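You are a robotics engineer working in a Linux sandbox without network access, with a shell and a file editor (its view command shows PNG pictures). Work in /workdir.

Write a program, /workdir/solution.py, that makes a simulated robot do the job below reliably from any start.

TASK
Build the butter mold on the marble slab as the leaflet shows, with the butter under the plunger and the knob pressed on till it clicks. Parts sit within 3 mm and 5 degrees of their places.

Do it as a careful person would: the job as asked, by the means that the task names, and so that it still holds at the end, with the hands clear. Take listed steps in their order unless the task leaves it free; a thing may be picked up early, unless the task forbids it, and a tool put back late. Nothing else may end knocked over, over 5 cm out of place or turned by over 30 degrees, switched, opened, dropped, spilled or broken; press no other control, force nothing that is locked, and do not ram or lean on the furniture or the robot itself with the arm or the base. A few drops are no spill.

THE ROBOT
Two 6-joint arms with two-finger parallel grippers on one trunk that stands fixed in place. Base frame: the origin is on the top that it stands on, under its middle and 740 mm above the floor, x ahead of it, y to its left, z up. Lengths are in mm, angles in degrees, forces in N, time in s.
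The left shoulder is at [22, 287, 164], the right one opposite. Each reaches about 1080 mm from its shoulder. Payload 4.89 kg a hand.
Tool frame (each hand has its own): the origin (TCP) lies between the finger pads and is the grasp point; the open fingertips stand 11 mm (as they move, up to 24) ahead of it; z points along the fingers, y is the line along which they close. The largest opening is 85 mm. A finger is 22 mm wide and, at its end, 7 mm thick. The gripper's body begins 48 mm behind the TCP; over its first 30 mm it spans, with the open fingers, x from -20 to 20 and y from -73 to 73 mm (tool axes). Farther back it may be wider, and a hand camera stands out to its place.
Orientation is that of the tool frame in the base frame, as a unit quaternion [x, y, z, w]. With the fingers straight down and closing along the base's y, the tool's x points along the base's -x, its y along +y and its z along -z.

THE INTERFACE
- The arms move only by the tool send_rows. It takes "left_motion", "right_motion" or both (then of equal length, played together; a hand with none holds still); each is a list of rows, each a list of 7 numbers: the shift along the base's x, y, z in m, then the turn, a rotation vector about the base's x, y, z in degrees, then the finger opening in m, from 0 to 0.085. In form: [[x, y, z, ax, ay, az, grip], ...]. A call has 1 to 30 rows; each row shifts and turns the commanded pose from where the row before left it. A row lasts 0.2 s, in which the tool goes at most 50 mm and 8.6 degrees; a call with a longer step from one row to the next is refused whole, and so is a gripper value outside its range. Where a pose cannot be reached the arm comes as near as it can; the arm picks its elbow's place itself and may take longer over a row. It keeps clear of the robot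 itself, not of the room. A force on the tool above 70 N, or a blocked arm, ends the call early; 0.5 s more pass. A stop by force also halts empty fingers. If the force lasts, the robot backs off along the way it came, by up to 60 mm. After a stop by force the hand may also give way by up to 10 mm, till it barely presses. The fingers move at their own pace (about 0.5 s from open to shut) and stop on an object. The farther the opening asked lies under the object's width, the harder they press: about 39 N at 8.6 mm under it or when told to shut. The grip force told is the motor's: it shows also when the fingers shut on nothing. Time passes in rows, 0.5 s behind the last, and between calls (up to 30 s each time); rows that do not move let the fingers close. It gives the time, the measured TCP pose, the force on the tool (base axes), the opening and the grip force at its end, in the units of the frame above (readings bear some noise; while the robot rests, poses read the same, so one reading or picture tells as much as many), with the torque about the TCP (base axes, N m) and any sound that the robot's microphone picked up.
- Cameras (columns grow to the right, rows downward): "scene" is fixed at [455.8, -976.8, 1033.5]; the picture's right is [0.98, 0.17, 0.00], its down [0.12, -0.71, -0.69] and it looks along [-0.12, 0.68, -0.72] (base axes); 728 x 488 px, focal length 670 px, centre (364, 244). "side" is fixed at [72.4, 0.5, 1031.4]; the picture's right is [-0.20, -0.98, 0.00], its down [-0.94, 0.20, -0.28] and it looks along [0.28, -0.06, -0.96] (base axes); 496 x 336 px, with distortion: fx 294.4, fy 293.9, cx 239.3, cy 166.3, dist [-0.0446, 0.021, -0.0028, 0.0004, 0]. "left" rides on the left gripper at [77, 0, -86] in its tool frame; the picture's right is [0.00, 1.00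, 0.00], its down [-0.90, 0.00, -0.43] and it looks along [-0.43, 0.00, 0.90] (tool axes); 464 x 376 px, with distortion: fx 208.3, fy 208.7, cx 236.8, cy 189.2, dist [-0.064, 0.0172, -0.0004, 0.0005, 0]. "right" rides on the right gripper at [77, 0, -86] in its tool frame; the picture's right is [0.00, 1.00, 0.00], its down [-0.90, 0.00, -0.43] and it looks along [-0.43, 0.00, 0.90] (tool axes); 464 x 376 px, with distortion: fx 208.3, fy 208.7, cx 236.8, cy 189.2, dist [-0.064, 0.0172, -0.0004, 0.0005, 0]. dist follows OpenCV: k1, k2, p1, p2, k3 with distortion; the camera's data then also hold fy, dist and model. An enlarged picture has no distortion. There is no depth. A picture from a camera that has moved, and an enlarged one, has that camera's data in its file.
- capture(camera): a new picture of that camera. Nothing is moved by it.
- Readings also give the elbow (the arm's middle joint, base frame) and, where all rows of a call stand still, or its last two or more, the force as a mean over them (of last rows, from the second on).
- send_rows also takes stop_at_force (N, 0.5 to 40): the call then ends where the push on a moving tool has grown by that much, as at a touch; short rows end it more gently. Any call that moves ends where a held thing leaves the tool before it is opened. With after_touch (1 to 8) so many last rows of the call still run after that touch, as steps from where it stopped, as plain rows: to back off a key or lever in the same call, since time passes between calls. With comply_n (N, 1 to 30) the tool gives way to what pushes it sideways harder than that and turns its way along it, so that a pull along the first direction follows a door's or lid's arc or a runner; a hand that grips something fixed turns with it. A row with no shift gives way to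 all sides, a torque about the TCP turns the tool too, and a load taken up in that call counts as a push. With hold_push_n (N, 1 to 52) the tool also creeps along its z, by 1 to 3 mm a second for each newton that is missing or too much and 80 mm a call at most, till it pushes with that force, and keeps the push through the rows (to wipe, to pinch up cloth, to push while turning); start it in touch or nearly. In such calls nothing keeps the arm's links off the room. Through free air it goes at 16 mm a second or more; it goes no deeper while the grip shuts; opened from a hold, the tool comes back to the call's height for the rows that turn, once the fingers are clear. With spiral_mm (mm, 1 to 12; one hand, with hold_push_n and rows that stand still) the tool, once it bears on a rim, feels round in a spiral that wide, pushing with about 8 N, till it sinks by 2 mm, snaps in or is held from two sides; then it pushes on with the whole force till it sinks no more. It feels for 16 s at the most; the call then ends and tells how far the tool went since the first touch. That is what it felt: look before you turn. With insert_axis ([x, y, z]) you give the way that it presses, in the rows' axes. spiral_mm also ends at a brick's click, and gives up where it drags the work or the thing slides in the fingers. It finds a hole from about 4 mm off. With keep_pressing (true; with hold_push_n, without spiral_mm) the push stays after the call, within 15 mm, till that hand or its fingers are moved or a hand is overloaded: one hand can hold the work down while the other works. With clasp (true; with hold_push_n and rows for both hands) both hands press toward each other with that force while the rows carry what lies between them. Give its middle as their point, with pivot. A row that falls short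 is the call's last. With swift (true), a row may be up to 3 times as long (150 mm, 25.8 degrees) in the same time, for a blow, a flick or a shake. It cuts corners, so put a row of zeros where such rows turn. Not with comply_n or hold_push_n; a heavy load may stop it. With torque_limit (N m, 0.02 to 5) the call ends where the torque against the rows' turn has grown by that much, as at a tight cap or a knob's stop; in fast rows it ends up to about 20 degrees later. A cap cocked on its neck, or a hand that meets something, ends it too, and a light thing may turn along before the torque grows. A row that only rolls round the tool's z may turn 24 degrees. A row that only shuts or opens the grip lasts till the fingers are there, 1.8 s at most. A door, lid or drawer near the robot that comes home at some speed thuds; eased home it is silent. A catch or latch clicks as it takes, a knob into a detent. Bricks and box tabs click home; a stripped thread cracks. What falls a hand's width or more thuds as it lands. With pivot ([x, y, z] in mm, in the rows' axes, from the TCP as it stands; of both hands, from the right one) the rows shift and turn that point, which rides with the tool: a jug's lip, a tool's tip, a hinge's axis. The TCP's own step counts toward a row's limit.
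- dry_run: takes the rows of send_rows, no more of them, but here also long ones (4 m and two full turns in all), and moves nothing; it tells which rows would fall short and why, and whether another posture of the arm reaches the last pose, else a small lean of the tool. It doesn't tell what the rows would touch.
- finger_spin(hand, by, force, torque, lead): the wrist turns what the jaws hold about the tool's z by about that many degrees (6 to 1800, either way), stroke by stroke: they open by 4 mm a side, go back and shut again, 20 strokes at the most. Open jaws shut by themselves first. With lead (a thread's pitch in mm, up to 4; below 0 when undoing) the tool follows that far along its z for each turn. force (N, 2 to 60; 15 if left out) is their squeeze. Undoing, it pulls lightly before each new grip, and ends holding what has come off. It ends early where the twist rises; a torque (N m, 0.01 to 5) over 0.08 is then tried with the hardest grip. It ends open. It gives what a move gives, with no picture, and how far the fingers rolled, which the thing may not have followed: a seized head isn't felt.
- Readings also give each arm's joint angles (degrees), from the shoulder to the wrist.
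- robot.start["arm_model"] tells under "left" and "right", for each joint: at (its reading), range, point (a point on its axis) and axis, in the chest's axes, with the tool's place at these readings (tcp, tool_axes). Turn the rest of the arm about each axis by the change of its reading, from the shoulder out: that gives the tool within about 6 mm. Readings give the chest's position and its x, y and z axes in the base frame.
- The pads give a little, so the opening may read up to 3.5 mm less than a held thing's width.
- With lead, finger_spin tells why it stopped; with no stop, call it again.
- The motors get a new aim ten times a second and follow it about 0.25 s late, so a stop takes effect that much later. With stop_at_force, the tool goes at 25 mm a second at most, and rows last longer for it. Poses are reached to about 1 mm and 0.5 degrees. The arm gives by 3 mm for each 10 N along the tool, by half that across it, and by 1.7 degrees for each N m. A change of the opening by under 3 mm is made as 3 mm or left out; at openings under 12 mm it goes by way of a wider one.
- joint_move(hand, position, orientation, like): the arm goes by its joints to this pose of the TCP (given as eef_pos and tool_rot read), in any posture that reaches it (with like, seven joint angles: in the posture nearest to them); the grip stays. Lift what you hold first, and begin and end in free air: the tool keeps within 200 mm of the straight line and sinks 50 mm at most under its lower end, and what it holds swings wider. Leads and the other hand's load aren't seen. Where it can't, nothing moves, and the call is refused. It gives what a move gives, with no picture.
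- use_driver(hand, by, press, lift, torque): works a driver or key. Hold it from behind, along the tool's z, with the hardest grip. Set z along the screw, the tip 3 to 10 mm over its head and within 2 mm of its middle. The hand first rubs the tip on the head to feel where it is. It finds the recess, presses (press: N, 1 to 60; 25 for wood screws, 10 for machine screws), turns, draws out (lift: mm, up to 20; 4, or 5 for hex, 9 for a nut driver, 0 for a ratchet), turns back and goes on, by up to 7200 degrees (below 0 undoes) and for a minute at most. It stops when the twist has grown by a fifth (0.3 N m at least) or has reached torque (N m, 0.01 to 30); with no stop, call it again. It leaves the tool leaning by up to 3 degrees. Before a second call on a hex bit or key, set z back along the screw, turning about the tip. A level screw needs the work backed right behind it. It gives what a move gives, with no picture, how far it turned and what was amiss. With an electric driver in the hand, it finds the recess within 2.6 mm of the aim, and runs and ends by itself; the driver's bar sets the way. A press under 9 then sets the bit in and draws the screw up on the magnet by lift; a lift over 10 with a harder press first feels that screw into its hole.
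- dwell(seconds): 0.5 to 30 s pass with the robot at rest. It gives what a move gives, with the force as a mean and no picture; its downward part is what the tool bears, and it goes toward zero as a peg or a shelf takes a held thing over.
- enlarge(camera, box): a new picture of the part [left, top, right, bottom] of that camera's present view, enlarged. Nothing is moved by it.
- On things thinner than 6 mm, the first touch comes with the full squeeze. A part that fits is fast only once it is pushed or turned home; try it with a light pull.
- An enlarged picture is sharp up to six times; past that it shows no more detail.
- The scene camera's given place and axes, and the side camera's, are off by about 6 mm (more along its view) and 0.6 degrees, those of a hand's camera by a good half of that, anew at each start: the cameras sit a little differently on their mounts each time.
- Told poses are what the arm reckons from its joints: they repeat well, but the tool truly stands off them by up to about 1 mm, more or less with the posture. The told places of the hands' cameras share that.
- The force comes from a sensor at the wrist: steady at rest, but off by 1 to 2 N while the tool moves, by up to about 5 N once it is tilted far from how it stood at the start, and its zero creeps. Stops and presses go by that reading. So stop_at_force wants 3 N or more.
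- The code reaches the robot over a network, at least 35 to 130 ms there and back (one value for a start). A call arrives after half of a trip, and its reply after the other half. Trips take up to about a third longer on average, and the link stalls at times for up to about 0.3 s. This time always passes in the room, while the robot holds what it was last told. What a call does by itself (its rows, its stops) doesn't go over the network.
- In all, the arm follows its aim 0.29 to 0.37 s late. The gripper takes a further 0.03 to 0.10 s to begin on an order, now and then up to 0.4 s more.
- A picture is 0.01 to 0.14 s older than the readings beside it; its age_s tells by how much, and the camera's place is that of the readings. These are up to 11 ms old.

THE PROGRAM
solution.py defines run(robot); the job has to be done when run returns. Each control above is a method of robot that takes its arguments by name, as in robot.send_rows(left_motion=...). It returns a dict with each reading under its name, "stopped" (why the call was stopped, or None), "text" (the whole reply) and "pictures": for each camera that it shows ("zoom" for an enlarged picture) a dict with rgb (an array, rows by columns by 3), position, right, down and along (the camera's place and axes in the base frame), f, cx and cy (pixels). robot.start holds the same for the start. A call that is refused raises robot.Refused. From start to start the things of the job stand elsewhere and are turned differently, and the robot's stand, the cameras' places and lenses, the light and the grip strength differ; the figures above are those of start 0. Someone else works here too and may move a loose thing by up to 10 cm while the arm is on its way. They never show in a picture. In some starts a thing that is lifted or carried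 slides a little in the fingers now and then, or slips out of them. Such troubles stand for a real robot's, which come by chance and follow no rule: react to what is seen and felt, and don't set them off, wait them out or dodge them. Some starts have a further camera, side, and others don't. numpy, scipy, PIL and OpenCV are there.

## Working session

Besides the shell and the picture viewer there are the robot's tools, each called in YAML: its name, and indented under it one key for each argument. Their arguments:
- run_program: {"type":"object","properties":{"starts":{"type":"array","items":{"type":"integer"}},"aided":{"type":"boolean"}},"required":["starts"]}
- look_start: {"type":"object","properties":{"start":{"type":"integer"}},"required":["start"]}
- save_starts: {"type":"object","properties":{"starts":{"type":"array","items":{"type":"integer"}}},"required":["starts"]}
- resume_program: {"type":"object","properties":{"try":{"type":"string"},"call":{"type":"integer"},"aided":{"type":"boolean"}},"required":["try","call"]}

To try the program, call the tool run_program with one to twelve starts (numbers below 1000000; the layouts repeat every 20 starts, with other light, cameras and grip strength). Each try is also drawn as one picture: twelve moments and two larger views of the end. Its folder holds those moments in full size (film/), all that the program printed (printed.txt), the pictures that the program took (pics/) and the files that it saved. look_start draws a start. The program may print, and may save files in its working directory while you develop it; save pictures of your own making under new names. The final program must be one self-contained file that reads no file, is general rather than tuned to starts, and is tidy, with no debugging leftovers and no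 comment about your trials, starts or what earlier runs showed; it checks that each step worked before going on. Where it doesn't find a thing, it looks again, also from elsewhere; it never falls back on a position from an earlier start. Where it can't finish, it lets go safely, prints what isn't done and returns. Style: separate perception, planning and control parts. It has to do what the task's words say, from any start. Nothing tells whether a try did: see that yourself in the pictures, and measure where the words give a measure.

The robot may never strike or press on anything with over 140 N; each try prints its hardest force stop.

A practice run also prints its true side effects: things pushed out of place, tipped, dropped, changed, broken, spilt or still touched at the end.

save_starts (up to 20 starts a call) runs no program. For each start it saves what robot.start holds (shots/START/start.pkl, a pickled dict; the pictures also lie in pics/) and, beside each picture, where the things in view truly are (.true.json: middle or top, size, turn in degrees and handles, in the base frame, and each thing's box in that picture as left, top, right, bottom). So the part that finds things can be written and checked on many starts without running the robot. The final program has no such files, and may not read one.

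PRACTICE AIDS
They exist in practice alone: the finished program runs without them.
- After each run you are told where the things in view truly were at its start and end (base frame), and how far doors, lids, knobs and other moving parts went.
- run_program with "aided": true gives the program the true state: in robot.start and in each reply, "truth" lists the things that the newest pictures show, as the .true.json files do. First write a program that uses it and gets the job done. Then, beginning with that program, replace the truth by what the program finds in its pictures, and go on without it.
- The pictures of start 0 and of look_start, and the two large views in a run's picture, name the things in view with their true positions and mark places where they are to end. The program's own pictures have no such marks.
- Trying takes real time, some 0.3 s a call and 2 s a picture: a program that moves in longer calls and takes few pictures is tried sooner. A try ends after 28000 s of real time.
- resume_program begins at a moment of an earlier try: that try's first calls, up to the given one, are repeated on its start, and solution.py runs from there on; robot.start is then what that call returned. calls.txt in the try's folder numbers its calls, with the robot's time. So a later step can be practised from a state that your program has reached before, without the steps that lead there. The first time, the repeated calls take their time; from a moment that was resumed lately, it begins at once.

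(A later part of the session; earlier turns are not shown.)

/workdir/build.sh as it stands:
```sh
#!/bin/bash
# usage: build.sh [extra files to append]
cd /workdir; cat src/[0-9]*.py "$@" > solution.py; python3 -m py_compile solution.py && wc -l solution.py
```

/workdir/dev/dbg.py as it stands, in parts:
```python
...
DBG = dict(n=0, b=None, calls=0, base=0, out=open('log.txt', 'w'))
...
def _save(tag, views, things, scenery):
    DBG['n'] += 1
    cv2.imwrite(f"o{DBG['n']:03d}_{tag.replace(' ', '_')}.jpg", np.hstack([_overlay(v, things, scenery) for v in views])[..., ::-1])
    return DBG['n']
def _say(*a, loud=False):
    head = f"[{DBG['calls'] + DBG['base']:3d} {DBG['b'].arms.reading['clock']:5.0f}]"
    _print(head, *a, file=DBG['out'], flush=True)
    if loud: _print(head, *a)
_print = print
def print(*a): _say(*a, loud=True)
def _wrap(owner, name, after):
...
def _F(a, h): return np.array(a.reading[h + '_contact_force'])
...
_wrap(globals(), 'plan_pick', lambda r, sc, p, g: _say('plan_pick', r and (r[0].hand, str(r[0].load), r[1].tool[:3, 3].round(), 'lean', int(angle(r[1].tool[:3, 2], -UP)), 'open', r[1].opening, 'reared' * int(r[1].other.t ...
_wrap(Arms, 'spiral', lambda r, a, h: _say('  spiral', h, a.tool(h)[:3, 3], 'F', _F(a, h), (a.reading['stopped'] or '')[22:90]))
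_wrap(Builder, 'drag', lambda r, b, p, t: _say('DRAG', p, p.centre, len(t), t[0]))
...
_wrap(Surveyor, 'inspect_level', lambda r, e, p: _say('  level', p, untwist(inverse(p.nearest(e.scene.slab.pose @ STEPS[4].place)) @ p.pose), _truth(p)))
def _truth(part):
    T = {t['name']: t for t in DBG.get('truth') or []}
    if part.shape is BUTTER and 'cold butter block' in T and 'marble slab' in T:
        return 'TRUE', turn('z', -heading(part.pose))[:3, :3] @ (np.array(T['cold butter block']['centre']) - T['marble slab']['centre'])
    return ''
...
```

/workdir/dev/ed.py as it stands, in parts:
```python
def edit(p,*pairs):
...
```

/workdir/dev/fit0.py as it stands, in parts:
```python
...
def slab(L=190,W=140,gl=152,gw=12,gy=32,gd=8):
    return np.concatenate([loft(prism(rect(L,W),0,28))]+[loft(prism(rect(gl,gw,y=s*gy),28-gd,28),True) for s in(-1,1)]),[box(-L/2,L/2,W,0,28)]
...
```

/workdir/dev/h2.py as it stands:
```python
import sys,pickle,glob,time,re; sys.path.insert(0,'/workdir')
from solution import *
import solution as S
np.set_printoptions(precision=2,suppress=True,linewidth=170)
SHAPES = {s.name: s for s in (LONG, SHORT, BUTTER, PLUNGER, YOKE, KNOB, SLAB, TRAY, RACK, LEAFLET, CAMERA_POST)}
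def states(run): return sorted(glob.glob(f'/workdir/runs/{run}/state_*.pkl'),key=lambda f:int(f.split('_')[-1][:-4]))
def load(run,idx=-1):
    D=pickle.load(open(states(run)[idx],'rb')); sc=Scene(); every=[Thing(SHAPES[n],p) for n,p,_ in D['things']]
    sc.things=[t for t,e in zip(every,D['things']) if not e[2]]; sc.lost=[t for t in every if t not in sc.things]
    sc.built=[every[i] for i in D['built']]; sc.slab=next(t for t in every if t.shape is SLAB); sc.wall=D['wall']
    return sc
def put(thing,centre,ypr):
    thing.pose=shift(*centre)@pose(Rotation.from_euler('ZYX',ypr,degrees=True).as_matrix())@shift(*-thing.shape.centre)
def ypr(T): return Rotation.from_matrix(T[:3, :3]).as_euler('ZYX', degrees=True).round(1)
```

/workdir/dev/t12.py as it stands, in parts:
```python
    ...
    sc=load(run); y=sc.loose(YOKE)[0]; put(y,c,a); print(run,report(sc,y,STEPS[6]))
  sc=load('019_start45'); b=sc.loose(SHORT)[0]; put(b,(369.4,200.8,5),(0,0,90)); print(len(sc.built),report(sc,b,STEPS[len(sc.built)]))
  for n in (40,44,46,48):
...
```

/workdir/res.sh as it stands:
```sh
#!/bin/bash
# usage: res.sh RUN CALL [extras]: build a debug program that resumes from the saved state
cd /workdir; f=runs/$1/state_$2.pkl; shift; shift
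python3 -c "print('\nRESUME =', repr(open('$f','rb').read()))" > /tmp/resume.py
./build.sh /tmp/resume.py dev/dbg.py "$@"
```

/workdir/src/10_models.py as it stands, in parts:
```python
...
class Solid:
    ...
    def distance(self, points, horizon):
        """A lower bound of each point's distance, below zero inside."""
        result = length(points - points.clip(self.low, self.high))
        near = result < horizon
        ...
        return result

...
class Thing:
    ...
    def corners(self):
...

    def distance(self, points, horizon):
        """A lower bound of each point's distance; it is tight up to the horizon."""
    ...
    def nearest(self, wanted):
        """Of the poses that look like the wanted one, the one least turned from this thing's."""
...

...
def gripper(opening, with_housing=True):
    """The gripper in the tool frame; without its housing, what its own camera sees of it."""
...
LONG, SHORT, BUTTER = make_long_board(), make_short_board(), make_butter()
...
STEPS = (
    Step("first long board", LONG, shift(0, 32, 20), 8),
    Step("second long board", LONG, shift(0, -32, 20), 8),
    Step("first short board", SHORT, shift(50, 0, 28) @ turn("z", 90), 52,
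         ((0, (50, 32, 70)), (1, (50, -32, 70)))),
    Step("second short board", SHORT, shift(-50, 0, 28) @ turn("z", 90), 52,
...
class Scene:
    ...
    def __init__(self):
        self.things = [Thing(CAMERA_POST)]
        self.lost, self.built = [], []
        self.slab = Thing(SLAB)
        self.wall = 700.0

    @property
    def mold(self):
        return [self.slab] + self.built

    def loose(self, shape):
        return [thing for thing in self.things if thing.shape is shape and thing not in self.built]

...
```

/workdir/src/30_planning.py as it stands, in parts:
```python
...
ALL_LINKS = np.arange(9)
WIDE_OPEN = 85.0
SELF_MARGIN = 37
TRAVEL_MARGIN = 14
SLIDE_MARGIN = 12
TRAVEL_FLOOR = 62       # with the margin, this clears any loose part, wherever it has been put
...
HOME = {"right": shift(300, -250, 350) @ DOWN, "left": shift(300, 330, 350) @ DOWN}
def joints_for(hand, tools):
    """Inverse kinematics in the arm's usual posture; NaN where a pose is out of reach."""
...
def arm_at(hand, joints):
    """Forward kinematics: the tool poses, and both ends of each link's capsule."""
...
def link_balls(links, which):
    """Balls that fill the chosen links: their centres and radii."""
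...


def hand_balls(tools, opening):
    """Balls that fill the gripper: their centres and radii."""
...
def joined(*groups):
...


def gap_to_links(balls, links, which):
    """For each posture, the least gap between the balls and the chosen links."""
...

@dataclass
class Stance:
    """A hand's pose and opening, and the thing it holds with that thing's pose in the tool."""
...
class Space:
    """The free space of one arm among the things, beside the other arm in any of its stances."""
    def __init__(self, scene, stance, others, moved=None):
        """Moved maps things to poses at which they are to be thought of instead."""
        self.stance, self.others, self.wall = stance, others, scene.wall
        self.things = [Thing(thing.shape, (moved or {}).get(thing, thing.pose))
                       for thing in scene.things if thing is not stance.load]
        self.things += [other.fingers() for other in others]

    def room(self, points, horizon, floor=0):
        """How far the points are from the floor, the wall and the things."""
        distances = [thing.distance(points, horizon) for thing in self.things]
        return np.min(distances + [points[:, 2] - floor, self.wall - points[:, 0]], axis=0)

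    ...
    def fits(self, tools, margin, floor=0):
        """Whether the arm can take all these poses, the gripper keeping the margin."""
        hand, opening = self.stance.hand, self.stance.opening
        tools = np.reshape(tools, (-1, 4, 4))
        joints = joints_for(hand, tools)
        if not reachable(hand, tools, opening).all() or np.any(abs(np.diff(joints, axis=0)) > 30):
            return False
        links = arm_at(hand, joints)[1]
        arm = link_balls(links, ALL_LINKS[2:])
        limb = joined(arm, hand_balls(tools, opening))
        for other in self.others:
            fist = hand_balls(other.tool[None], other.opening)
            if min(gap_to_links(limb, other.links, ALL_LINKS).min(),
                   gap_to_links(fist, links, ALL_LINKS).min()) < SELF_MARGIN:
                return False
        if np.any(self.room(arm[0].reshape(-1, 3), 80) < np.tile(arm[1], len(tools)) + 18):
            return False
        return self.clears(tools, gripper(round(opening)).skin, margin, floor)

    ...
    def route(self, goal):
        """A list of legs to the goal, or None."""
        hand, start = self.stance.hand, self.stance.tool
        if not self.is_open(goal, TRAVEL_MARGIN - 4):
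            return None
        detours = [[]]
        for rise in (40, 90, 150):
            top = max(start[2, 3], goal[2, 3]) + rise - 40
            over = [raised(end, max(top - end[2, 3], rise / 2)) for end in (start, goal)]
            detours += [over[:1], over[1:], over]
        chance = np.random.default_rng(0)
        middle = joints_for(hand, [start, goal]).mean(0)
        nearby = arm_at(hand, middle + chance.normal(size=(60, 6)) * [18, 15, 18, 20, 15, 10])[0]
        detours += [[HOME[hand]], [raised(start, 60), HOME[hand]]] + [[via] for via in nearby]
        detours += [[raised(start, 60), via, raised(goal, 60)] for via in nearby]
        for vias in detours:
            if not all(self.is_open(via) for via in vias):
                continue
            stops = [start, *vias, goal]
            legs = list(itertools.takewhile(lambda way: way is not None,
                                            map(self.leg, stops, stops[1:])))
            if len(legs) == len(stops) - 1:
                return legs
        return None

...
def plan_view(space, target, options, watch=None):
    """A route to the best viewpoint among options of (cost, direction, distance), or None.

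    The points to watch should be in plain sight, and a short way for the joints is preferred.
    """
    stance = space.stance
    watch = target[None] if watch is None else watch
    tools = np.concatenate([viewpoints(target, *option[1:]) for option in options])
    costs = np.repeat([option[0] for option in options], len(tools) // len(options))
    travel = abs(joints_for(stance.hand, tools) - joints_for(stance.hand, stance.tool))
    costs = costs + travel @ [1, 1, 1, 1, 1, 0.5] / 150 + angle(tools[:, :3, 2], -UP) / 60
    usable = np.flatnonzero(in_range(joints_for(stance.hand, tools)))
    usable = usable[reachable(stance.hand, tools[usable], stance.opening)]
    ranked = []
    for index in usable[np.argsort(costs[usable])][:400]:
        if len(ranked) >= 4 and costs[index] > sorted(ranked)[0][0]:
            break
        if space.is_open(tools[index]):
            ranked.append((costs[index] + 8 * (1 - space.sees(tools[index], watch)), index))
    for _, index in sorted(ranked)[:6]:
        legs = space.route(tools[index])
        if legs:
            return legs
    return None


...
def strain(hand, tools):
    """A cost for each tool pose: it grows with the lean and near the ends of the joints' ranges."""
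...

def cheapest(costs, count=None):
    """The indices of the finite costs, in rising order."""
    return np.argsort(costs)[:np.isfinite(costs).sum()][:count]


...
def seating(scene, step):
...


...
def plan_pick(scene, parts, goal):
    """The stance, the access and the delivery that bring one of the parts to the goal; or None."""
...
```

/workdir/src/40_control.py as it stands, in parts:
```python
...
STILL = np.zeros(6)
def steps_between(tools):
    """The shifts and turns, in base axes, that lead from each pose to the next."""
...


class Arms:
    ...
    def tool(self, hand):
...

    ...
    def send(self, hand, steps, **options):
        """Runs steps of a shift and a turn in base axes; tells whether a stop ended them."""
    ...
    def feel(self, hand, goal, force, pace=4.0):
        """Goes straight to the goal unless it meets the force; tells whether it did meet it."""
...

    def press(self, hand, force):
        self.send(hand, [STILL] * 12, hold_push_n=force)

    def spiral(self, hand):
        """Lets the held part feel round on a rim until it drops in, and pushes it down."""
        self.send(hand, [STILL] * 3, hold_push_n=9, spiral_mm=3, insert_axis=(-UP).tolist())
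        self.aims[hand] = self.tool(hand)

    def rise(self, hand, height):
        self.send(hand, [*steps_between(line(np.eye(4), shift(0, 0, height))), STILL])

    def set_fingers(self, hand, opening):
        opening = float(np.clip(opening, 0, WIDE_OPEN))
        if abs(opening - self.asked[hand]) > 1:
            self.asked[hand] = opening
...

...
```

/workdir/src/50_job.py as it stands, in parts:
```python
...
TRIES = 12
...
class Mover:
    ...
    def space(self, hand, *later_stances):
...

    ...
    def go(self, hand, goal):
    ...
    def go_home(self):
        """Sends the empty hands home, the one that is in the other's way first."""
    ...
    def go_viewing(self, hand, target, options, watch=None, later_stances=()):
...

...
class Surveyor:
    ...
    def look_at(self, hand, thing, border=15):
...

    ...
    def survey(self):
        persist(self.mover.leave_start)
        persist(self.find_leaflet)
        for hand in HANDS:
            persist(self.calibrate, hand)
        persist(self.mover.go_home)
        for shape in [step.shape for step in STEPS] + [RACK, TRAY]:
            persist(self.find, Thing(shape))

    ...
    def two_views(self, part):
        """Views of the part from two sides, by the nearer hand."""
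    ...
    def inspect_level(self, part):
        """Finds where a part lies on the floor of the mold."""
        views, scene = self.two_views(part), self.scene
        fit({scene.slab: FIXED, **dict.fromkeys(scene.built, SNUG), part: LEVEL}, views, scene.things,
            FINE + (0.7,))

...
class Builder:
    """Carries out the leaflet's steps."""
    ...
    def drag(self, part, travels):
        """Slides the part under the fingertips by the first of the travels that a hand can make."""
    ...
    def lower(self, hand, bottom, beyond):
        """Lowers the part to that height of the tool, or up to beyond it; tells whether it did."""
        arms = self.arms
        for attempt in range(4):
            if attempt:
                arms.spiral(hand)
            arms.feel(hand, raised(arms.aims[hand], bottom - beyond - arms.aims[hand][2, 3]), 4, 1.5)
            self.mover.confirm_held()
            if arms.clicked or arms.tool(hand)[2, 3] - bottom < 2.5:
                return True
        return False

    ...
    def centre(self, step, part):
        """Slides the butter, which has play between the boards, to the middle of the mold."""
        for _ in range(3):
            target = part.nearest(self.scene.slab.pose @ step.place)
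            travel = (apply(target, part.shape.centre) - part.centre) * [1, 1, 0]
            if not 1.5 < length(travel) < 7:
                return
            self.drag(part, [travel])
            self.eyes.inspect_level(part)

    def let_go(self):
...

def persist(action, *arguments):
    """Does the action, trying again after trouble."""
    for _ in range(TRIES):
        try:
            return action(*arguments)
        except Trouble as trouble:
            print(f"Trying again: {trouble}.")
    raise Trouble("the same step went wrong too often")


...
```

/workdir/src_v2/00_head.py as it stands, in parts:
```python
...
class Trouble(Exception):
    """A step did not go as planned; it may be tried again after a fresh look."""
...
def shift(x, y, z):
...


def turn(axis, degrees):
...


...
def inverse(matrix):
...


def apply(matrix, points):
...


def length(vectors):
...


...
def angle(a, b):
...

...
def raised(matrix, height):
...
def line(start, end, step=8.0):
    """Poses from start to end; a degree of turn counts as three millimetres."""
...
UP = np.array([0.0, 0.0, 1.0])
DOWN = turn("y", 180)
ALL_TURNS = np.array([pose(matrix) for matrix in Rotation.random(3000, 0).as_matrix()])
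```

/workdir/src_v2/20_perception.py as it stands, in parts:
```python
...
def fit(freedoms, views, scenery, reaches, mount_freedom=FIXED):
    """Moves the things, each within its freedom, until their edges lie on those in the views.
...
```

```bash
cd /workdir; cut -c1-200 runs/023_start45/log.txt
```

```text
[163   369] gone ['short board'] # 1
[165   369]   fit short board 0.78 [368.  202.1  10.4] [-0.   1.3 92.4] # 2 0.6s spot
[169   376]   fit short board 0.89 [369.6 200.7   4.3] [-0.2 -0.2 90.4] # 3 0.8s locate
[169   376] plan_pick None 0.8s
[171   383]   fingers right 20 gap 20.4 N 0.1
[173   392]   feel right free left [ 1.01 -0.67 -0.34] F [ 0.5 -0.2  0.7] 
[174   394]   feel right stop left [ 1.01 -0.47 -6.84] F [ 0.4 -0.1  1.5] 
[176   402]   feel right free left [ 0.9   0.14 -1.1 ] F [ 2.1 -0.2  3.2] 
[178   405] DRAG short board [253.71 200.93   4.29] 16 [-115.      0.34    0.  ]
[178   405] Trying again: the short board had to be slid into the clear.
[190   430]   fit short board 0.90 [253.5 200.2   4.1] [-0.3 -0.2 90.3] # 4 0.9s locate
[190   430] plan_pick ('left', 'short board', array([210., 208.,  24.]), 'lean', 0, 'open', 72, '', 'handovers', 1, 'seat lean', 0) 13.2s
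[191   446]   fingers left 72 gap 72.5 N 0.1
[193   452]   fit short board 0.93 [253.8 200.7   4.5] [-0.3 -0.4 89.8] # 5 0.1s confirm_unmoved
[194   456]   feel left free left [0.39 0.24 0.79] F [ 0.  -0.1  0.2] 
[195   458]   fingers left 42 gap 52.2 N 27.4
[199   471]   fingers right 30 gap 30.3 N 0.1
[200   471]       >> send_rows None ['right hand out of reach, approached as far as the arm can: row 15 (row 15: the arm would meet the other arm; short by 4.0 mm and 1.0 degrees)']
[200   475] Trying again: the right hand did not get where it was sent.
[203   482]   fingers right 30 gap 29.6 N 0.0
[204   482]       >> send_rows None ['right hand out of reach, approached as far as the arm can: row 16 (row 16: the arm would meet the other arm; short by 12.0 mm and 3.0 degrees)']
[204   486] Trying again: the right hand did not get where it was sent.
[205   486]       >> send_rows None ['right hand out of reach, approached as far as the arm can: row 1 (row 1: the arm would meet the other arm; short by 7.0 mm and 0.0 degrees)']
[205   487] Trying again: the right hand did not get where it was sent.
[208   494]   fingers right 30 gap 30.0 N 0.0
[209   494]       >> send_rows None ['right hand out of reach, approached as far as the arm can: row 16 (row 16: the arm would meet the other arm; short by 12.0 mm and 3.0 degrees)']
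[209   498] Trying again: the right hand did not get where it was sent.
[210   498]       >> send_rows None ['right hand out of reach, approached as far as the arm can: row 1 (row 1: the arm would meet the other arm; short by 7.0 mm and 0.0 degrees)']
[210   499] Trying again: the right hand did not get where it was sent.
[213   506]   fingers right 30 gap 30.3 N 0.0
[214   506]       >> send_rows None ['right hand out of reach, approached as far as the arm can: row 16 (row 16: the arm would meet the other arm; short by 12.0 mm and 3.0 degrees)']
[214   510] Trying again: the right hand did not get where it was sent.
[219   530]   feel left stop left [  0.2  -0.6 -95.6] F [-0.5 -2.   1.5] 
[220   532]   fingers left 72.2 gap 72.2 N 0.1
[221   534] Trying again: the part had to be laid down again.
[228   543]   fit short board 0.64 [160.9 179.2  58. ] [-123.8   89.3   56.9] # 6 0.6s spot
[232   552]   fit short board 0.78 [159.4 178.   51.2] [-178.2   89.9    1.7] # 7 0.7s locate
[232   552] plan_pick ('left', 'short board', array([168., 178., 106.]), 'lean', 0, 'open', 30, '', 'handovers', 1, 'seat lean', 0) 5.7s
[233   561]   fingers left 30 gap 30.0 N 0.0
[235   565]   fit short board 0.79 [160.3 177.6  51.2] [-137.7   89.7   42.5] # 8 0.1s confirm_unmoved
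[236   568]   feel left free left [ 0.27  0.65 -0.12] F [ 0.5 -0.1  0.5] 
[237   570]   fingers left 0 gap 10.0 N 31.9
[240   580]   fingers right 30 gap 30.3 N 0.0
[243   584]   measure short board 0.60 off [-0.53 -1.44 -0.07  0.04 -0.08  0.2 ] # 9 3.4s 
[244   591]   feel right free left [ 0.74  0.44 -0.63] F [-0.4 -0.5  0.8] 
[245   592]   fingers right 0 gap 10.0 N 31.8
[246   594]   fingers left 30 gap 30.0 N 0.1
[249   601] HANDOVER done
[253   609]   measure short board 0.78 off [ 0.86  1.59 84.12  0.08  0.58 -0.24] # 10 0.7s 
[254   612]   feel right free left [ 0.85  0.58 -0.63] F [ 0.3 -0.1  0.2] 
[256   612]   measure short board 0.80 off [ 1.03  0.48 56.17 -0.01 -0.14 -0.17] # 11 0.8s 
[257   614]   feel right free left [ 0.7   0.51 -0.36] F [ 0.7 -0.3  0.3] 
[258   620]   feel right stop left [  0.16   0.31 -24.56] F [ 0.2 -0.1 -0.3] 
[259   620]       >> send_rows stopped in row 3 (right hand): it sank and bears again, or is held from two sides; the commanded pose is now the measured one ['the right tool went since the first touch
[259   627]   spiral right [332.   10.   74.7] F [ 0.1  1.5 -0.1] t hand): it sank and bears again, or is held from two sides; the com
[260   628]   feel right stop left [ 0.   -0.4  -2.46] F [-0.4  0.8  1.5] 
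[261   630]   fingers right 30 gap 30.0 N 0.1
[264   632]   measure short board 0.75 off [-0.17  0.83  0.19  0.48 -0.03 -0.66] # 12 1.1s 
[264   632] STATE 4 built
[273   654]   fit butter 0.98 [ 427.2 -168.    24. ] [141.    0.    0.1] # 13 0.5s locate
[273   654] plan_pick ('right', 'butter', array([ 427., -168.,   47.]), 'lean', 0, 'open', 68, '', 'handovers', 0, 'seat lean', 0) 0.2s
[274   657]   fingers right 68 gap 68.1 N 0.1
[277   665]   fit butter 0.96 [ 427.1 -167.8   23.9] [141.   -0.2   0.3] # 14 0.1s confirm_unmoved
[278   668]   feel right free left [-1.68  0.02  1.59] F [ 0.1 -0.4  0.2] 
[279   670]   fingers right 42.5 gap 44.8 N 9.3
[285   690]   measure butter 0.84 off [  2.77   0.62 109.74  -0.7   -0.04  -0.15] # 15 0.6s ('TRUE', array([  2.98,  -0.35, 138.  ]))
[286   694]   feel right free left [ 0.11 -0.15 -0.15] F [ 0.1 -0.1 -0.9] 
[288   694]   measure butter 0.84 off [-0.28 -0.82 55.93 -1.33  0.16  0.06] # 16 1.0s ('TRUE', array([-0.12, -0.99, 85.  ]))
[289   696]   feel right free left [-0.32  0.56  0.05] F [ 0.3 -0.4 -1.2] 
[290   699]   feel right free left [-0.26  0.55 -0.54] F [ 0.2 -0.5 -0.9] 
[291   701]   fingers right 68 gap 68.5 N 0.1
[294   703]   measure butter 0.67 off [ 1.11  2.44 -0.   -0.   -0.    0.24] # 17 0.7s ('TRUE', array([ 0.12,  0.99, 29.  ]))
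[298   715]   fingers right 20 gap 20.0 N 0.0
[300   721]   feel right free left [-0.17  0.44 -0.28] F [ 0.  -0.2 -0.4] 
[301   724]   feel right stop left [-0.37  0.14 -5.78] F [ 0.4 -0.1  1.3] 
[303   727]   feel right free left [-1.12  0.92 -1.  ] F [ 1.6 -0.6  2.4] 
[305   730] DRAG butter [325.63  59.74  43.  ] 1 [-3.02  0.92  0.  ]
[311   748]   level butter [ 0.71  1.66 -0.   -0.   -0.    2.91] ('TRUE', array([-0.17, -0.99, 29.  ]))
[313   754]   fingers right 20 gap 20.0 N 0.0
[315   760]   feel right free left [-0.35  0.25 -0.38] F [ 0.  -0.3  0.3] 
[316   763]   feel right stop left [-0.55 -0.05 -5.68] F [-0.5 -0.2  1.5] 
[318   766]   feel right free left [-1.24  0.5  -0.9 ] F [1.4 0.1 2.3] 
[320   769] DRAG butter [325.75  60.15  43.  ] 1 [-1.74  0.5   0.  ]
[326   788]   level butter [-0.1   0.57 -0.   -0.   -0.    0.41] ('TRUE', array([-0.13, -0.99, 29.  ]))
[326   788] STATE 5 built
[334   806]   fit plunger 0.93 [ 441.5 -292.9   41.5] [77.1  0.1  0.1] # 18 0.8s locate
[334   806] plan_pick ('right', 'plunger', array([ 442., -293.,   61.]), 'lean', 0, 'open', 36, '', 'handovers', 0, 'seat lean', 0) 0.2s
[335   809]   fingers right 36 gap 36.3 N 0.0
[338   818]   fit plunger 0.92 [ 442.2 -292.9   41.8] [77.1  0.  -0.1] # 19 0.1s confirm_unmoved
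[339   821]   feel right free left [-0.53  0.44 -0.71] F [ 0.5 -0.2 -0.6] 
[340   822]   fingers right 6 gap 15.9 N 25.2
[342   827]       >> send_rows stopped in row 6 (right hand): the held thing left the tool; the commanded pose is now the measured one []
[343   830] Trying again: the right hand was stopped on its way.
[343   830] Trying again: the plunger slipped out of the fingers.
[349   834]   fit plunger 0.27 [ 139.3 -547.1   23.8] [178.5  -1.9 107.4] # 20 0.6s spot
[350   834]   fit plunger 0.91 [ 440.2 -256.    40. ] [85.9  0.   0. ] # 21 0.4s spot
[351   834]   fit plunger 0.15 [325.3 104.7  51.1] [-45.   51.5 162.3] # 22 0.4s spot
[355   844]   fit plunger 0.93 [ 439.  -256.    41.8] [85.8  0.2  0. ] # 23 0.6s locate
[355   844] plan_pick ('right', 'plunger', array([ 439., -256.,   61.]), 'lean', 0, 'open', 36, '', 'handovers', 0, 'seat lean', 0) 0.1s
[356   847]   fingers right 36 gap 36.6 N 0.1
[358   852]   fit plunger 0.93 [ 439.5 -255.6   41.9] [85.8  0.  -0.1] # 24 0.1s confirm_unmoved
[359   855]   feel right free left [-0.43  0.11  0.4 ] F [ 0.  -0.1  0.1] 
[360   856]   fingers right 6 gap 15.9 N 29.6
[362   859]       >> send_rows stopped in row 5 (right hand): the held thing left the tool; the commanded pose is now the measured one ['heard: thud']
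[363   862] Trying again: the right hand was stopped on its way.
[363   862] Trying again: the plunger slipped out of the fingers.
[369   867]   fit plunger 0.27 [ 139.2 -546.9   23.8] [178.4  -2.  107.3] # 25 0.6s spot
[370   867]   fit plunger 0.94 [ 441.9 -228.3   40. ] [83.8  0.1  0. ] # 26 0.5s spot
[371   867]   fit plunger 0.16 [353.3  62.8  97.7] [ 97.3  -0.6 106.5] # 27 0.6s spot
[375   879]   fit plunger 0.93 [ 440.4 -228.2   41.3] [83.9  0.2  0.1] # 28 0.7s locate
[375   879] plan_pick ('right', 'plunger', array([ 440., -228.,   60.]), 'lean', 0, 'open', 36, '', 'handovers', 0, 'seat lean', 0) 0.1s
[376   882]   fingers right 36 gap 36.3 N 0.1
[378   888]   fit plunger 0.92 [ 441.5 -228.5   41.8] [83.8  0.1 -0.1] # 29 0.1s confirm_unmoved
[379   891]   feel right free left [-1.23 -0.58 -0.77] F [0.1 0.  0.1] 
[380   893]   fingers right 6 gap 15.9 N 30.5
[385   911]   measure plunger 0.88 off [ 0.84  0.89 65.97 -0.69 -0.22  0.06] # 30 0.9s 
[386   915]   feel right free left [-0.01 -1.06  0.31] F [ 0.1 -0.1 -0.4] 
[388   915]   measure plunger 0.94 off [ 0.81 -0.15 25.5   0.06 -0.19  0.03] # 31 1.0s 
[389   917]   feel right free left [-0.31 -0.37  0.6 ] F [ 0.1 -0.1 -0.5] 
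[390   922]   feel right stop left [-0.45 -0.3  -1.9 ] F [ 0.3 -0.2  0.9] 
[391   923]   fingers right 36 gap 36.3 N 0.0
[394   925]   measure plunger 0.94 off [ 0.53 -0.13  0.43  0.3   0.23  0.13] # 32 1.1s 
[394   925] STATE 6 built
[405   950]   fit yoke 0.82 [ 240.3 -273.2   14.8] [106.5   0.1   0.2] # 33 0.6s locate
[405   950] plan_pick ('right', 'yoke', array([ 239., -269.,   36.]), 'lean', 10, 'open', 56, '', 'handovers', 0, 'seat lean', 10) 2.5s
[406   954]   fingers right 56 gap 56.2 N 0.0
[408   957]   fit yoke 0.93 [ 240.  -273.2   15. ] [106.5   0.2  -0.2] # 34 0.1s confirm_unmoved
[409   962]   feel right free left [-0.54  0.6   0.3 ] F [ 0.5 -0.6  0.2] 
[410   963]   fingers right 26 gap 35.9 N 28.9
[415   980]   measure yoke 0.65 off [ 0.12  1.07 72.27  0.19 -0.31  0.27] # 35 4.1s 
[416   986]   feel right free left [-0.02 -0.12  0.12] F [ 0.3 -0.6  0.2] 
[418   986]   measure yoke 0.62 off [ 0.24 -0.   48.83 -0.03 -0.29 -0.12] # 36 4.2s 
[419   991]   feel right free left [ 0.02 -0.09  0.06] F [ 0.5 -0.7  0.3] 
[421  1000]   feel right stop left [ 0.01  0.03 -2.64] F [ 0.7 -0.5  1. ] 
[422  1001]   fingers right 56 gap 56.2 N 0.1
[425  1003]   measure yoke 0.72 off [-0.07  0.17  0.47  0.19  0.11 -0.17] # 37 1.7s 
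[425  1003] STATE 7 built
[436  1036]   fit knob 0.96 [ 294.4 -120.6   26.5] [-37.3   0.4   0. ] # 38 0.6s locate
[436  1036] plan_pick ('right', 'knob', array([ 294., -121.,   45.]), 'lean', 0, 'open', 58, '', 'handovers', 0, 'seat lean', 0) 0.5s
[437  1038]   fingers right 58 gap 58.5 N 0.1
[439  1042]   fit knob 0.92 [ 294.1 -120.3   26.5] [-35.5   2.1  -0.4] # 39 0.1s confirm_unmoved
[440  1046]   feel right free left [-0.51  0.39  0.38] F [0.1 0.  0.2] 
[441  1048]   fingers right 28 gap 36.3 N 31.9
[446  1060]   measure knob 0.87 off [-1.5  -1.99 41.48 -0.23  0.66  0.  ] # 40 1.1s 
[447  1063]   feel right free left [-0.06  1.02  0.83] F [-0.1 -0.3 -0.4] 
[449  1063]   measure knob 0.82 off [ 0.03 -0.71 13.24  0.53 -0.37 -0.  ] # 41 1.1s 
[450  1066]   feel right free left [-0.58  0.51  0.44] F [0.  0.  0.2] 
[451  1068]   feel right stop left [-0.06  0.31 -9.56] F [ 0.1 -0.8 -0.5] 
[452  1068]       >> send_rows None ['the right tool went since the first touch: [-2.6, 0.8, -0.7]']
[452  1085]   spiral right [324.8  62.9 151.2] F [ 0.4 -2.4  8.8] 
[453  1086]   feel right free left [-0.1  -0.3  -1.36] F [ 0.5 -2.3 10.9] 
[454  1089]   fingers right 58 gap 58.5 N 0.1
[457  1092]   measure knob 0.92 off [-1.74  0.41  1.87 -0.52  0.23 -0.  ] # 42 1.1s 
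[457  1092] STATE 8 built
[461  1103]   fingers right 0 gap 0.0 N 22.8
[463  1108]   feel right free left [-0.61  0.7   0.46] F [ 0.4 -0.1  0.2] 
[464  1110]   feel right stop left [-0.61  0.8  -5.24] F [ 0.5 -0.1  0.6] 
[465  1114]   push right 14 {} [324.6  62.1 173.2] F [ 0.5 -2.  13.9] 
[466  1114]       >> send_rows None ['heard: snap']
[466  1117]   push right 22 {} [325.   61.7 172.6] F [-0.9 -2.1 22.8] 
[469  1124] END built 8
```

```bash
cd /workdir; cat > dev/exp8.py <<'EOF'

def run(robot):
    b = Builder(robot); arms = b.arms; DBG['b'] = b
    b.mover.go_home()
    rng = np.random.default_rng(1); out = []
    P = shift(330, 0, 260)
    for lt, lo in ((P @ turn('x', -45) @ DOWN, 10), (P @ turn('x', -45) @ DOWN @ turn('z', 90), 52), (P @ turn('x', -20) @ DOWN @ turn('z', -60), 36)):
        b.mover.go('left', lt); arms.set_fingers('left', lo); lt = arms.tool('left')
        n = 0
        while n < 70:
            rt = shift(*(apply(lt, (0, 0, 20)) + rng.normal(size=3) * 22)) @ ALL_TURNS[rng.integers(3000)] @ shift(0, 0, -10)
            if not np.isfinite(strain('right', np.array([rt, rt @ shift(0, 0, -116)]))).all() or rt[1, 2] < 0.1 or angle(rt[:3, 2], lt[:3, 2]) < 45: continue
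            n += 1
            ro = rng.choice([30, 58])
            if ro != arms.asked['right'] and n % 35 == 1: arms.set_fingers('right', ro)
            ro = arms.asked['right']
            rts = np.array([rt @ shift(0, 0, -d) for d in np.arange(112, -1, -4)])
            R = steps_between(np.array([arms.tool('right'), *rts]))
            try: text = robot.dry_run(right_motion=np.c_[R[:, :3] / 1000, R[:, 3:], np.full(len(R), ro / 1000)].tolist())['text']
            except Exception as e: text = 'ERR ' + str(e)
            out.append((lt, lo, rts, ro, text))
    pickle.dump(out, open('guard.pkl', 'wb'))
    for o in out[:8]: _print(o[4][:300])
EOF
./res.sh 019_start41 60 dev/exp8.py
```

```text
2260 solution.py
```

resume_program:
  try: "019_start41"
  call: 60

```text
start 41: the program ran to its end; ended at 134 s after 221 calls; force stops 0; side effects: none; picture: runs/024_start41/film.png
truly, at the start (base frame, mm): marble slab middle [281.0, 60.0, 14.0], turned -97.0 degrees; long mold board middle [379.0, 349.0, 38.0], turned -84.0 degrees; short mold board middle [326.0, 344.0, 42.0], turned -84.0 degrees; long mold board middle [272.0, 338.0, 38.0], turned -84.0 degrees; short mold board middle [218.0, 333.0, 42.0], turned -84.0 degrees; cold butter block middle [345.0, -165.0, 23.0], turned -179.0 degrees; butter plunger middle [393.0, -273.0, 40.0], turned -7.0 degrees; mold yoke middle [184.0, -288.0, 14.0], turned 160.0 degrees; plunger knob middle [356.0, -89.0, 26.0], turned 151.0 degrees; butter mold leaflet middle [536.0, 93.0, 133.0], turned -90.0 degrees; ball of twine middle [576.0, 610.0, 35.0], turned -160.0 degrees; green rack board middle [299.0, 341.0, 10.0], turned -84.0 degrees; green parts board middle [266.0, -188.0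, 9.0], turned -90.0 degrees; notebook middle [531.0, -450.0, 7.0], turned -86.0 degrees
truly, at the end (base frame, mm): marble slab middle [281.0, 60.0, 14.0], turned -97.0 degrees; long mold board middle [379.0, 349.0, 38.0], turned -84.0 degrees; short mold board middle [326.0, 344.0, 42.0], turned -84.0 degrees; long mold board middle [272.0, 338.0, 38.0], turned -84.0 degrees; short mold board middle [218.0, 333.0, 42.0], turned -84.0 degrees; cold butter block middle [345.0, -165.0, 23.0], turned -179.0 degrees; butter plunger middle [393.0, -273.0, 40.0], turned -7.0 degrees; mold yoke middle [184.0, -288.0, 14.0], turned 160.0 degrees; plunger knob middle [356.0, -89.0, 26.0], turned 151.0 degrees; butter mold leaflet middle [536.0, 93.0, 133.0], turned -90.0 degrees; green parts board middle [266.0, -188.0, 9.0], turned -90.0 degrees; green rack board middle [299.0, 341.0, 10.0], turned -84.0 degrees
every row is in reach
right hand would fall short: row 8, 9, 10, 11, 12, 13, 14, 15, 16, 17, 18, 19, 20, 21, 22, 23, 24, 25, 26, 27, 28, 29 (row 8: joint 6 at its end (1 is at the shoulder); short by 6.0 mm and 0.0 degrees; another posture of the arm reaches the last pose)
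every row is in reach
every row is in reach
every row is in reach
every row is in reach
every row is in reach
every row is in reach
```

View /workdir/runs/023_start45/o017_m_butter.jpg

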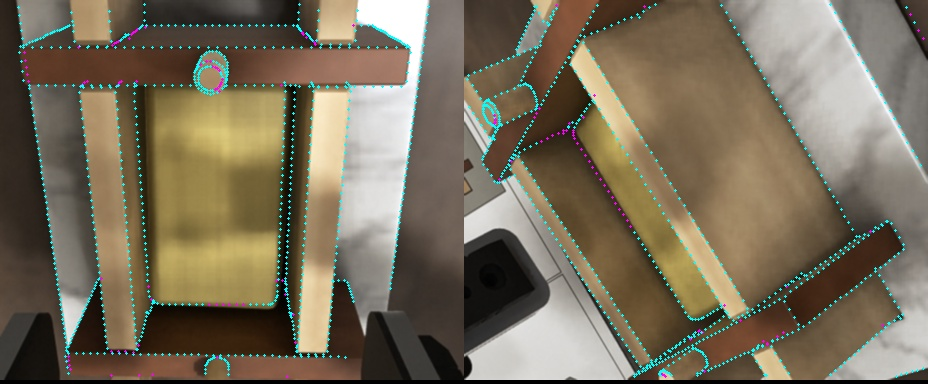

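```bash
cd /workdir/dev; export OMP_NUM_THREADS=1; cat > t14.py <<'EOF'
from h2 import *
from collections import Counter
D=pickle.load(open('../runs/024_start41/guard.pkl','rb'))
print(Counter(re.sub(r'[\d.]+','N',re.search(r'\(row \d+: ([^;]*)',t).group(1)) if '(row' in t else t for *_,t in D))
rows=[]
for lt,lo,rts,ro,t in D:
    m=re.search(r'\(row (\d+): ([^;]*)',t); k=int(m.group(1))-1 if m else len(rts)
    hit=bool(m) and 'other arm' in t
    if k<2: continue
    def feats(T):
        A=Thing(gripper(lo),lt); B=gripper(ro); pts=apply(T,B.skin)
        L=arm_at('left',joints_for('left',lt))[1]; R=arm_at('right',joints_for('right',T))[1]
        rel=inverse(lt)@T
        return [A.distance(pts,200).min(), gap_to_links(link_balls(R,ALL_LINKS[4:]),L,ALL_LINKS).min(), gap_to_links(hand_balls(T[None],ro),L,ALL_LINKS).min(), gap_to_links(hand_balls(lt[None],lo),R,ALL_LINKS).min(),length(rel[:3,3]),angle(T[:3,2],lt[:3,2])]
    f=feats(rts[min(k,len(rts)-1)] if hit else rts[k-1]); rows.append((hit,lo,ro,*f))
rows=np.array(rows,float)
print('hits\n',rows[rows[:,0]>0]); ok=rows[rows[:,0]==0]; print('ok min',ok.min(0),len(ok)); print(np.sort(ok[:,3])[:30])
EOF
python3 t14.py; ls ../runs/023_start45/pics | sed -n 1,12p; ls ../runs/023_start45/pics | wc -l
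```

```text
222_zoom.json
222_zoom.png
225_zoom.json
225_zoom.png
226_zoom.json
226_zoom.png
227_zoom.json
227_zoom.png
228_zoom.json
228_zoom.png
230_zoom.json
230_zoom.png
186Traceback (most recent call last):
  File "/workdir/dev/t14.py", line 4, in <module>
    print(Counter(re.sub(r'[\d.]+','N',re.search(r'\(row \d+: ([^;]*)',t).group(1)) if '(row' in t else t for *_,t in D))
    ~~~~~^^^^^^^^^^^^^^^^^^^^^^^^^^^^^^^^^^^^^^^^^^^^^^^^^^^^^^^^^^^^^^^^^^^^^^^^^^^^^^^^^^^^^^^^^^^^^^^^^^^^^^^^^^^^^^^^
  File "/workdir/solution.py", line 2169, in print
    def print(*a): _say(*a, loud=True)
                   ~~~~^^^^^^^^^^^^^^^
  File "/workdir/solution.py", line 2165, in _say
    head = f"[{DBG['calls'] + DBG['base']:3d} {DBG['b'].arms.reading['clock']:5.0f}]"
                                               ^^^^^^^^^^^^^
AttributeError: 'NoneType' object has no attribute 'arms'
```

```bash
cd /workdir/dev; export OMP_NUM_THREADS=1; sed -i "s#^import sys,pickle,glob,time,re; sys.path.insert(0,'/workdir')#import sys,pickle,glob,time,re,os; os.system('mkdir -p /tmp/sol; cat /workdir/src/[0-9]*.py > /tmp/sol/solution.py'); sys.path.insert(0,'/tmp/sol')#" h2.py; python3 t14.py
```

```text
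Counter({'every row is in reach': 199, 'joint N at its end (N is at the shoulder)': 9, "the arm can't take that pose from this posture": 1, 'the arm would meet the other arm': 1})
hits
 [[  1.    36.    58.   -15.51  41.37  40.96 -10.26  62.47  49.77]]
ok min [  0.    10.    30.   -20.89  14.52 -14.7  -24.8    7.21  46.17] 200
[-20.89 -20.52 -20.37 -19.56 -18.33 -18.24 -18.02 -17.87 -17.85 -17.71 -17.69 -17.6  -17.3  -17.13 -17.08 -17.07 -16.65 -16.51 -16.3  -16.23 -16.19 -16.1  -15.59 -15.51
 -15.48 -15.38 -14.63 -13.96 -13.85 -13.73]
```

```bash
cd /workdir/dev; export OMP_NUM_THREADS=1; cat > t15.py <<'EOF'
from h2 import *
sc=load('019_start45'); b=sc.loose(SHORT)[0]; put(b,(253.5,200.2,4.1),(-0.3,-0.2,90.3))
st,w,D=plan_pick(sc,[b],seating(sc,STEPS[3])); h=D.handovers[0]
lt=h.giving.tool; b.pose=lt@st.hold
print(joints_for('left',lt),lt[:3,3],lt[:3,2]); print(joints_for('right',h.taking.outside),h.taking.outside[:3,3],h.taking.outside[:3,2])
giver=replace(st,tool=lt)
legs=Space(sc,Stance('right',HOME['right'],30),[giver]).route(h.taking.outside); print([len(l) for l in legs])
L=giver.links
for T in list(legs[-1][-8:])+list(line(h.taking.outside,h.taking.tool,15)):
    R=arm_at('right',joints_for('right',T))[1]
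    print(T[:3,3],np.array([Thing(gripper(52),lt).distance(apply(T,gripper(30).skin),200).min(), gap_to_links(link_balls(R,ALL_LINKS[2:]),L,ALL_LINKS).min(), gap_to_links(hand_balls(T[None],30),L,ALL_LINKS).min(), gap_to_links(hand_balls(lt[None],52),R,ALL_LINKS).min(),b.distance(apply(T,gripper(30).skin),200).min()]), (inverse(lt)@T)[:3,3])
EOF
python3 t15.py; ls ../runs/023_start45/film
```

```text
[[ 32.48  21.06  84.29  54.51  75.52 -85.98]] [303.22  34.56 231.31] [-0.77  0.19 -0.61]
[[ 70.37   1.53 104.29 100.66 128.01  -1.23]] [232.34  18.52 283.12] [ 0.56 -0.27 -0.78]
[25, 23]
[181.05 -68.49 263.57] [ 92.87  70.57 156.49 139.09  41.35] [-139.31  -65.09   54.26]
[188.37 -56.06 266.36] [ 93.46  67.52 149.83 138.01  27.84] [-125.55  -66.6    49.32]
[195.7  -43.63 269.16] [ 83.52  64.78 143.65 137.07  17.4 ] [-111.79  -68.12   44.37]
[203.03 -31.2  271.95] [ 73.65  61.82 137.97 135.78  16.73] [-98.03 -69.63  39.43]
[210.36 -18.77 274.74] [ 63.78  58.29 132.79 134.17  18.97] [-84.27 -71.15  34.49]
[217.69  -6.34 277.54] [ 50.31  55.2  124.91 132.66  15.15] [-70.52 -72.67  29.54]
[225.01   6.09 280.33] [ 36.12  52.46 115.98 131.22  10.4 ] [-56.76 -74.18  24.6 ]
[232.34  18.52 283.12] [ 23.61  50.02 107.97 129.85  15.49] [-43.   -75.7   19.66]
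[232.34  18.52 283.12] [ 23.61  50.02 107.97 129.85  15.49] [-43.   -75.7   19.66]
[240.27  14.62 271.94] [ 21.41  58.09 102.92 117.31  11.02] [-43.   -61.45  19.66]
[248.19  10.72 260.76] [ 19.98  65.56  98.87 105.06  10.  ] [-43.   -47.2   19.66]
[256.12   6.83 249.58] [12.92 72.49 91.99 93.08 10.  ] [-43.   -32.95  19.66]
[264.05   2.93 238.4 ] [ 9.89 80.02 84.09 80.   10.  ] [-43.   -18.7   19.66]
00_364s.png
01_409s.png
02_469s.png
03_523s.png
04_584s.png
05_654s.png
06_690s.png
07_766s.png
08_855s.png
09_954s.png
10_1063s.png
11_1124s.png
```

```bash
cd /workdir/dev; export OMP_NUM_THREADS=1; ls ../runs/023_start45/pics/*.png | tr '\n' ' ' | sed 's#../runs/023_start45/pics/##g; s/_zoom.png//g'; echo; cat ../runs/023_start45/pics/222_zoom.json | tr -d ' \n'; echo; grep -n enlarge ../runs/023_start45/calls.txt | awk '{printf "%s ", $1}' | tail -c 600
```

```text
222 225 226 227 228 230 232 250 251 253 255 259 294 295 296 297 299 302 305 313 314 323 324 326 327 335 336 340 341 343 346 350 358 359 361 362 367 368 384 386 400 402 404 405 407 410 415 423 424 425 426 427 428 430 432 435 444 445 446 447 448 449 451 453 456 463 464 466 467 472 473 479 480 482 484 488 494 495 497 498 504 505 512 513 515 517 520 526 527 530 531 538 539 
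{"position":[434.7,315.5,222.4],"right":[-0.539,0.8008,-0.2609],"down":[0.8359,0.5468,-0.0483],"along":[0.1039,-0.2441,-0.9641],"f":492.8,"cx":233.0,"cy":436.8,"age_s":0.048}
262:262 269:269 270:270 279:279 280:280 282:282 283:283 290:290 291:291 295:295 296:296 298:298 300:300 304:304 311:311 312:312 314:314 315:315 320:320 321:321 336:336 338:338 351:351 353:353 355:355 356:356 358:358 361:361 365:365 373:373 374:374 375:375 376:376 377:377 378:378 380:380 382:382 385:385 393:393 394:394 395:395 396:396 397:397 398:398 400:400 402:402 405:405 411:411 412:412 414:414 415:415 420:420 421:421 427:427 428:428 430:430 432:432 435:435 441:441 442:442 444:444 445:445 451:451 452:452 458:458 459:459 461:461 463:463 466:466 472:472 473:473 475:475 476:476 483:483 484:484 
```

```bash
cd /workdir; export OMP_NUM_THREADS=1; PYTHONPATH=dev python3 - <<'EOF'
from ed import edit
import re
edit('src/10_models.py',
('''        self.wall = 700.0

''','''        self.wall = 700.0
        self.setbacks, self.chance = 0, np.random.default_rng(0)

'''),
('''    def loose(self, shape):''','''    def cheapest(self, costs, count=None):
        """The indices of the finite costs, in rising order; setbacks bring other options up."""
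        shaken = costs + 0.7 * self.setbacks * self.chance.random(len(costs))
        return np.argsort(shaken)[:np.isfinite(costs).sum()][:count]

    def loose(self, shape):'''))
edit('src/30_planning.py',
(('def cheapest(costs','@dataclass\nclass Goal'),''),
('SELF_MARGIN = 37\n','SELF_MARGIN = 37\nMARGIN_BETWEEN_ARMS = 75\n'),
('''        limb = joined(arm, hand_balls(tools, opening))
        for other in self.others:
            fist = hand_balls(other.tool[None], other.opening)
            if min(gap_to_links(limb, other.links, ALL_LINKS).min(),
                   gap_to_links(fist, links, ALL_LINKS).min()) < SELF_MARGIN:
                return False
''','''        for other in self.others:
            if gap_to_links(arm, other.links, ALL_LINKS).min() < MARGIN_BETWEEN_ARMS or min(
                    gap_to_links(hand_balls(tools, opening), other.links, ALL_LINKS).min(),
                    gap_to_links(hand_balls(other.tool[None], other.opening), links, ALL_LINKS).min()
            ) < SELF_MARGIN:
                return False
'''),
('''        self.stance, self.others, self.wall = stance, others, scene.wall
''','''        self.scene, self.stance, self.others = scene, stance, others
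'''),
('self.wall - points[:, 0]','self.scene.wall - points[:, 0]'),
('''        chance = np.random.default_rng(0)
        middle = joints_for(hand, [start, goal]).mean(0)
        nearby = arm_at(hand, middle + chance.normal(size=(60, 6)) * [18, 15, 18, 20, 15, 10])[0]
''','''        nearby = arm_at(hand, self.scene.chance.normal(
            joints_for(hand, [start, goal]).mean(0), [18, 15, 18, 20, 15, 10], (60, 6)))[0]
'''),
('''    for index in usable[np.argsort(costs[usable])][:400]:''','''    for index in usable[space.scene.cheapest(costs[usable], 400)]:'''))
p='/workdir/src/30_planning.py'; s=open(p).read(); s=re.sub(r'(?<![\w.])cheapest\(', 'scene.cheapest(', s); open(p,'w').write(s)
edit('src/40_control.py',
(('    def press(self','    def rise('),'''    def press(self, hand, force):
        self.send(hand, [STILL] * 12, hold_push_n=force)

    def ease_in(self, hand):
        """Pushes the held part down lightly, letting chamfers guide it."""
        self.send(hand, [STILL] * 8, hold_push_n=7, comply_n=2, insert_axis=(-UP).tolist())
        self.aims[hand] = self.tool(hand)

    def spiral(self, hand):
        """Lets the held part feel round on a rim until it drops in, and pushes it down."""
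        self.send(hand, [STILL] * 3, hold_push_n=9, spiral_mm=3, insert_axis=(-UP).tolist())
        self.aims[hand] = self.tool(hand)

'''))
edit('src/50_job.py',
(('        for attempt in range(4):\n            if attempt:','            arms.feel(hand, raised(arms.aims[hand], bottom'),'''        for remedy in (None, arms.ease_in, arms.spiral, arms.spiral):
            if remedy:
                remedy(hand)
'''),
('''        views, scene = self.two_views(part), self.scene
        fit(''','''        scene, hand = self.scene, "right"
        self.mover.go_home()
        self.mover.go_viewing(hand, part.centre, [(0, UP, 190), (1, UP, 240)], part.corners[::7] + 30 * UP)
        views = [self.look_at(hand, part, 25)]
        fit('''),
('''        for _ in range(3):
            target = part.nearest(self.scene.slab.pose @ step.place)
''','''        for _ in range(3):
            self.eyes.inspect_level(part)
            target = part.nearest(self.scene.slab.pose @ step.place)
'''),
('''            self.drag(part, [travel])
            self.eyes.inspect_level(part)
''','''            self.drag(part, [travel])
'''),
(('def persist(','def run('),'''def persist(scene, action, *arguments):
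    """Does the action, trying again after trouble."""
    for scene.setbacks in range(TRIES):
        try:
            return action(*arguments)
        except Trouble as trouble:
            print(f"Trying again: {trouble}.")
    raise Trouble("the same step went wrong too often")


'''))
p='/workdir/src/50_job.py'; s=open(p).read(); s=s.replace('persist(self.','persist(self.scene, self.'); open(p,'w').write(s)
edit('dev/dbg.py',
("_wrap(Arms, 'spiral',","_wrap(Arms, 'ease_in', lambda r, a, h: _say('  ease', h, a.tool(h)[:3, 3], 'F', _F(a, h), (a.reading['stopped'] or '')[22:90]))\n_wrap(Arms, 'spiral',"),
("def _truth(part):","""def _looked(r, e, hand, *a): DBG['last_view'] = r
_wrap(Surveyor, 'look', _looked)
def _dump(r, e, p):
    v = DBG['last_view']; n = _save('level', [v], e.scene.mold + [p], e.scene.things)
    pickle.dump(dict(rgb=v.rgb.astype(np.float16), mounted=v.mounted, focal=v.focal, middle=v.middle, things=[(str(t), t.pose) for t in e.scene.mold + [p]], truth=DBG.get('truth')), open(f'level_{n}.pkl', 'wb'))
_wrap(Surveyor, 'inspect_level', _dump)
def _truth(part):"""))
EOF
cd dev; python3 t12.py; cd ..; ./build.sh dev/dbg.py
```

```text
019_start40 right lean 65 open 20 other home exit 34 -> seat lean 69 1.3s
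019_start41 right lean 39 open 20 other home exit 34 -> seat lean 39 1.1s
019_start43 right lean 48 open 20 other home exit 34 -> seat lean 49 2.2s
019_start47 right lean 9 open 20 other home exit 34 -> seat lean 10 0.4s
019_start48 NONE 2.3s drag [-23.97   7.1    0.  ] 2.1s right lean 0 open 20 other home exit 0 -> seat lean 0 0.3s
3 NONE 1.0s drag [-115.    0.    0.] 0.7s left lean 0 open 20 other home exit 0 -> hand(right 21/69) -> seat lean 0 9.2s
40 3 left lean 8 open 20 other home exit 0 -> seat lean 9 3.2s
44 3 left lean 19 open 20 other home exit 0 -> seat lean 20 0.3s
46 3 left lean 20 open 20 other home exit 0 -> seat lean 19 0.3s
48 3 left lean 29 open 20 other home exit 0 -> seat lean 29 0.6s
2251 solution.py
```

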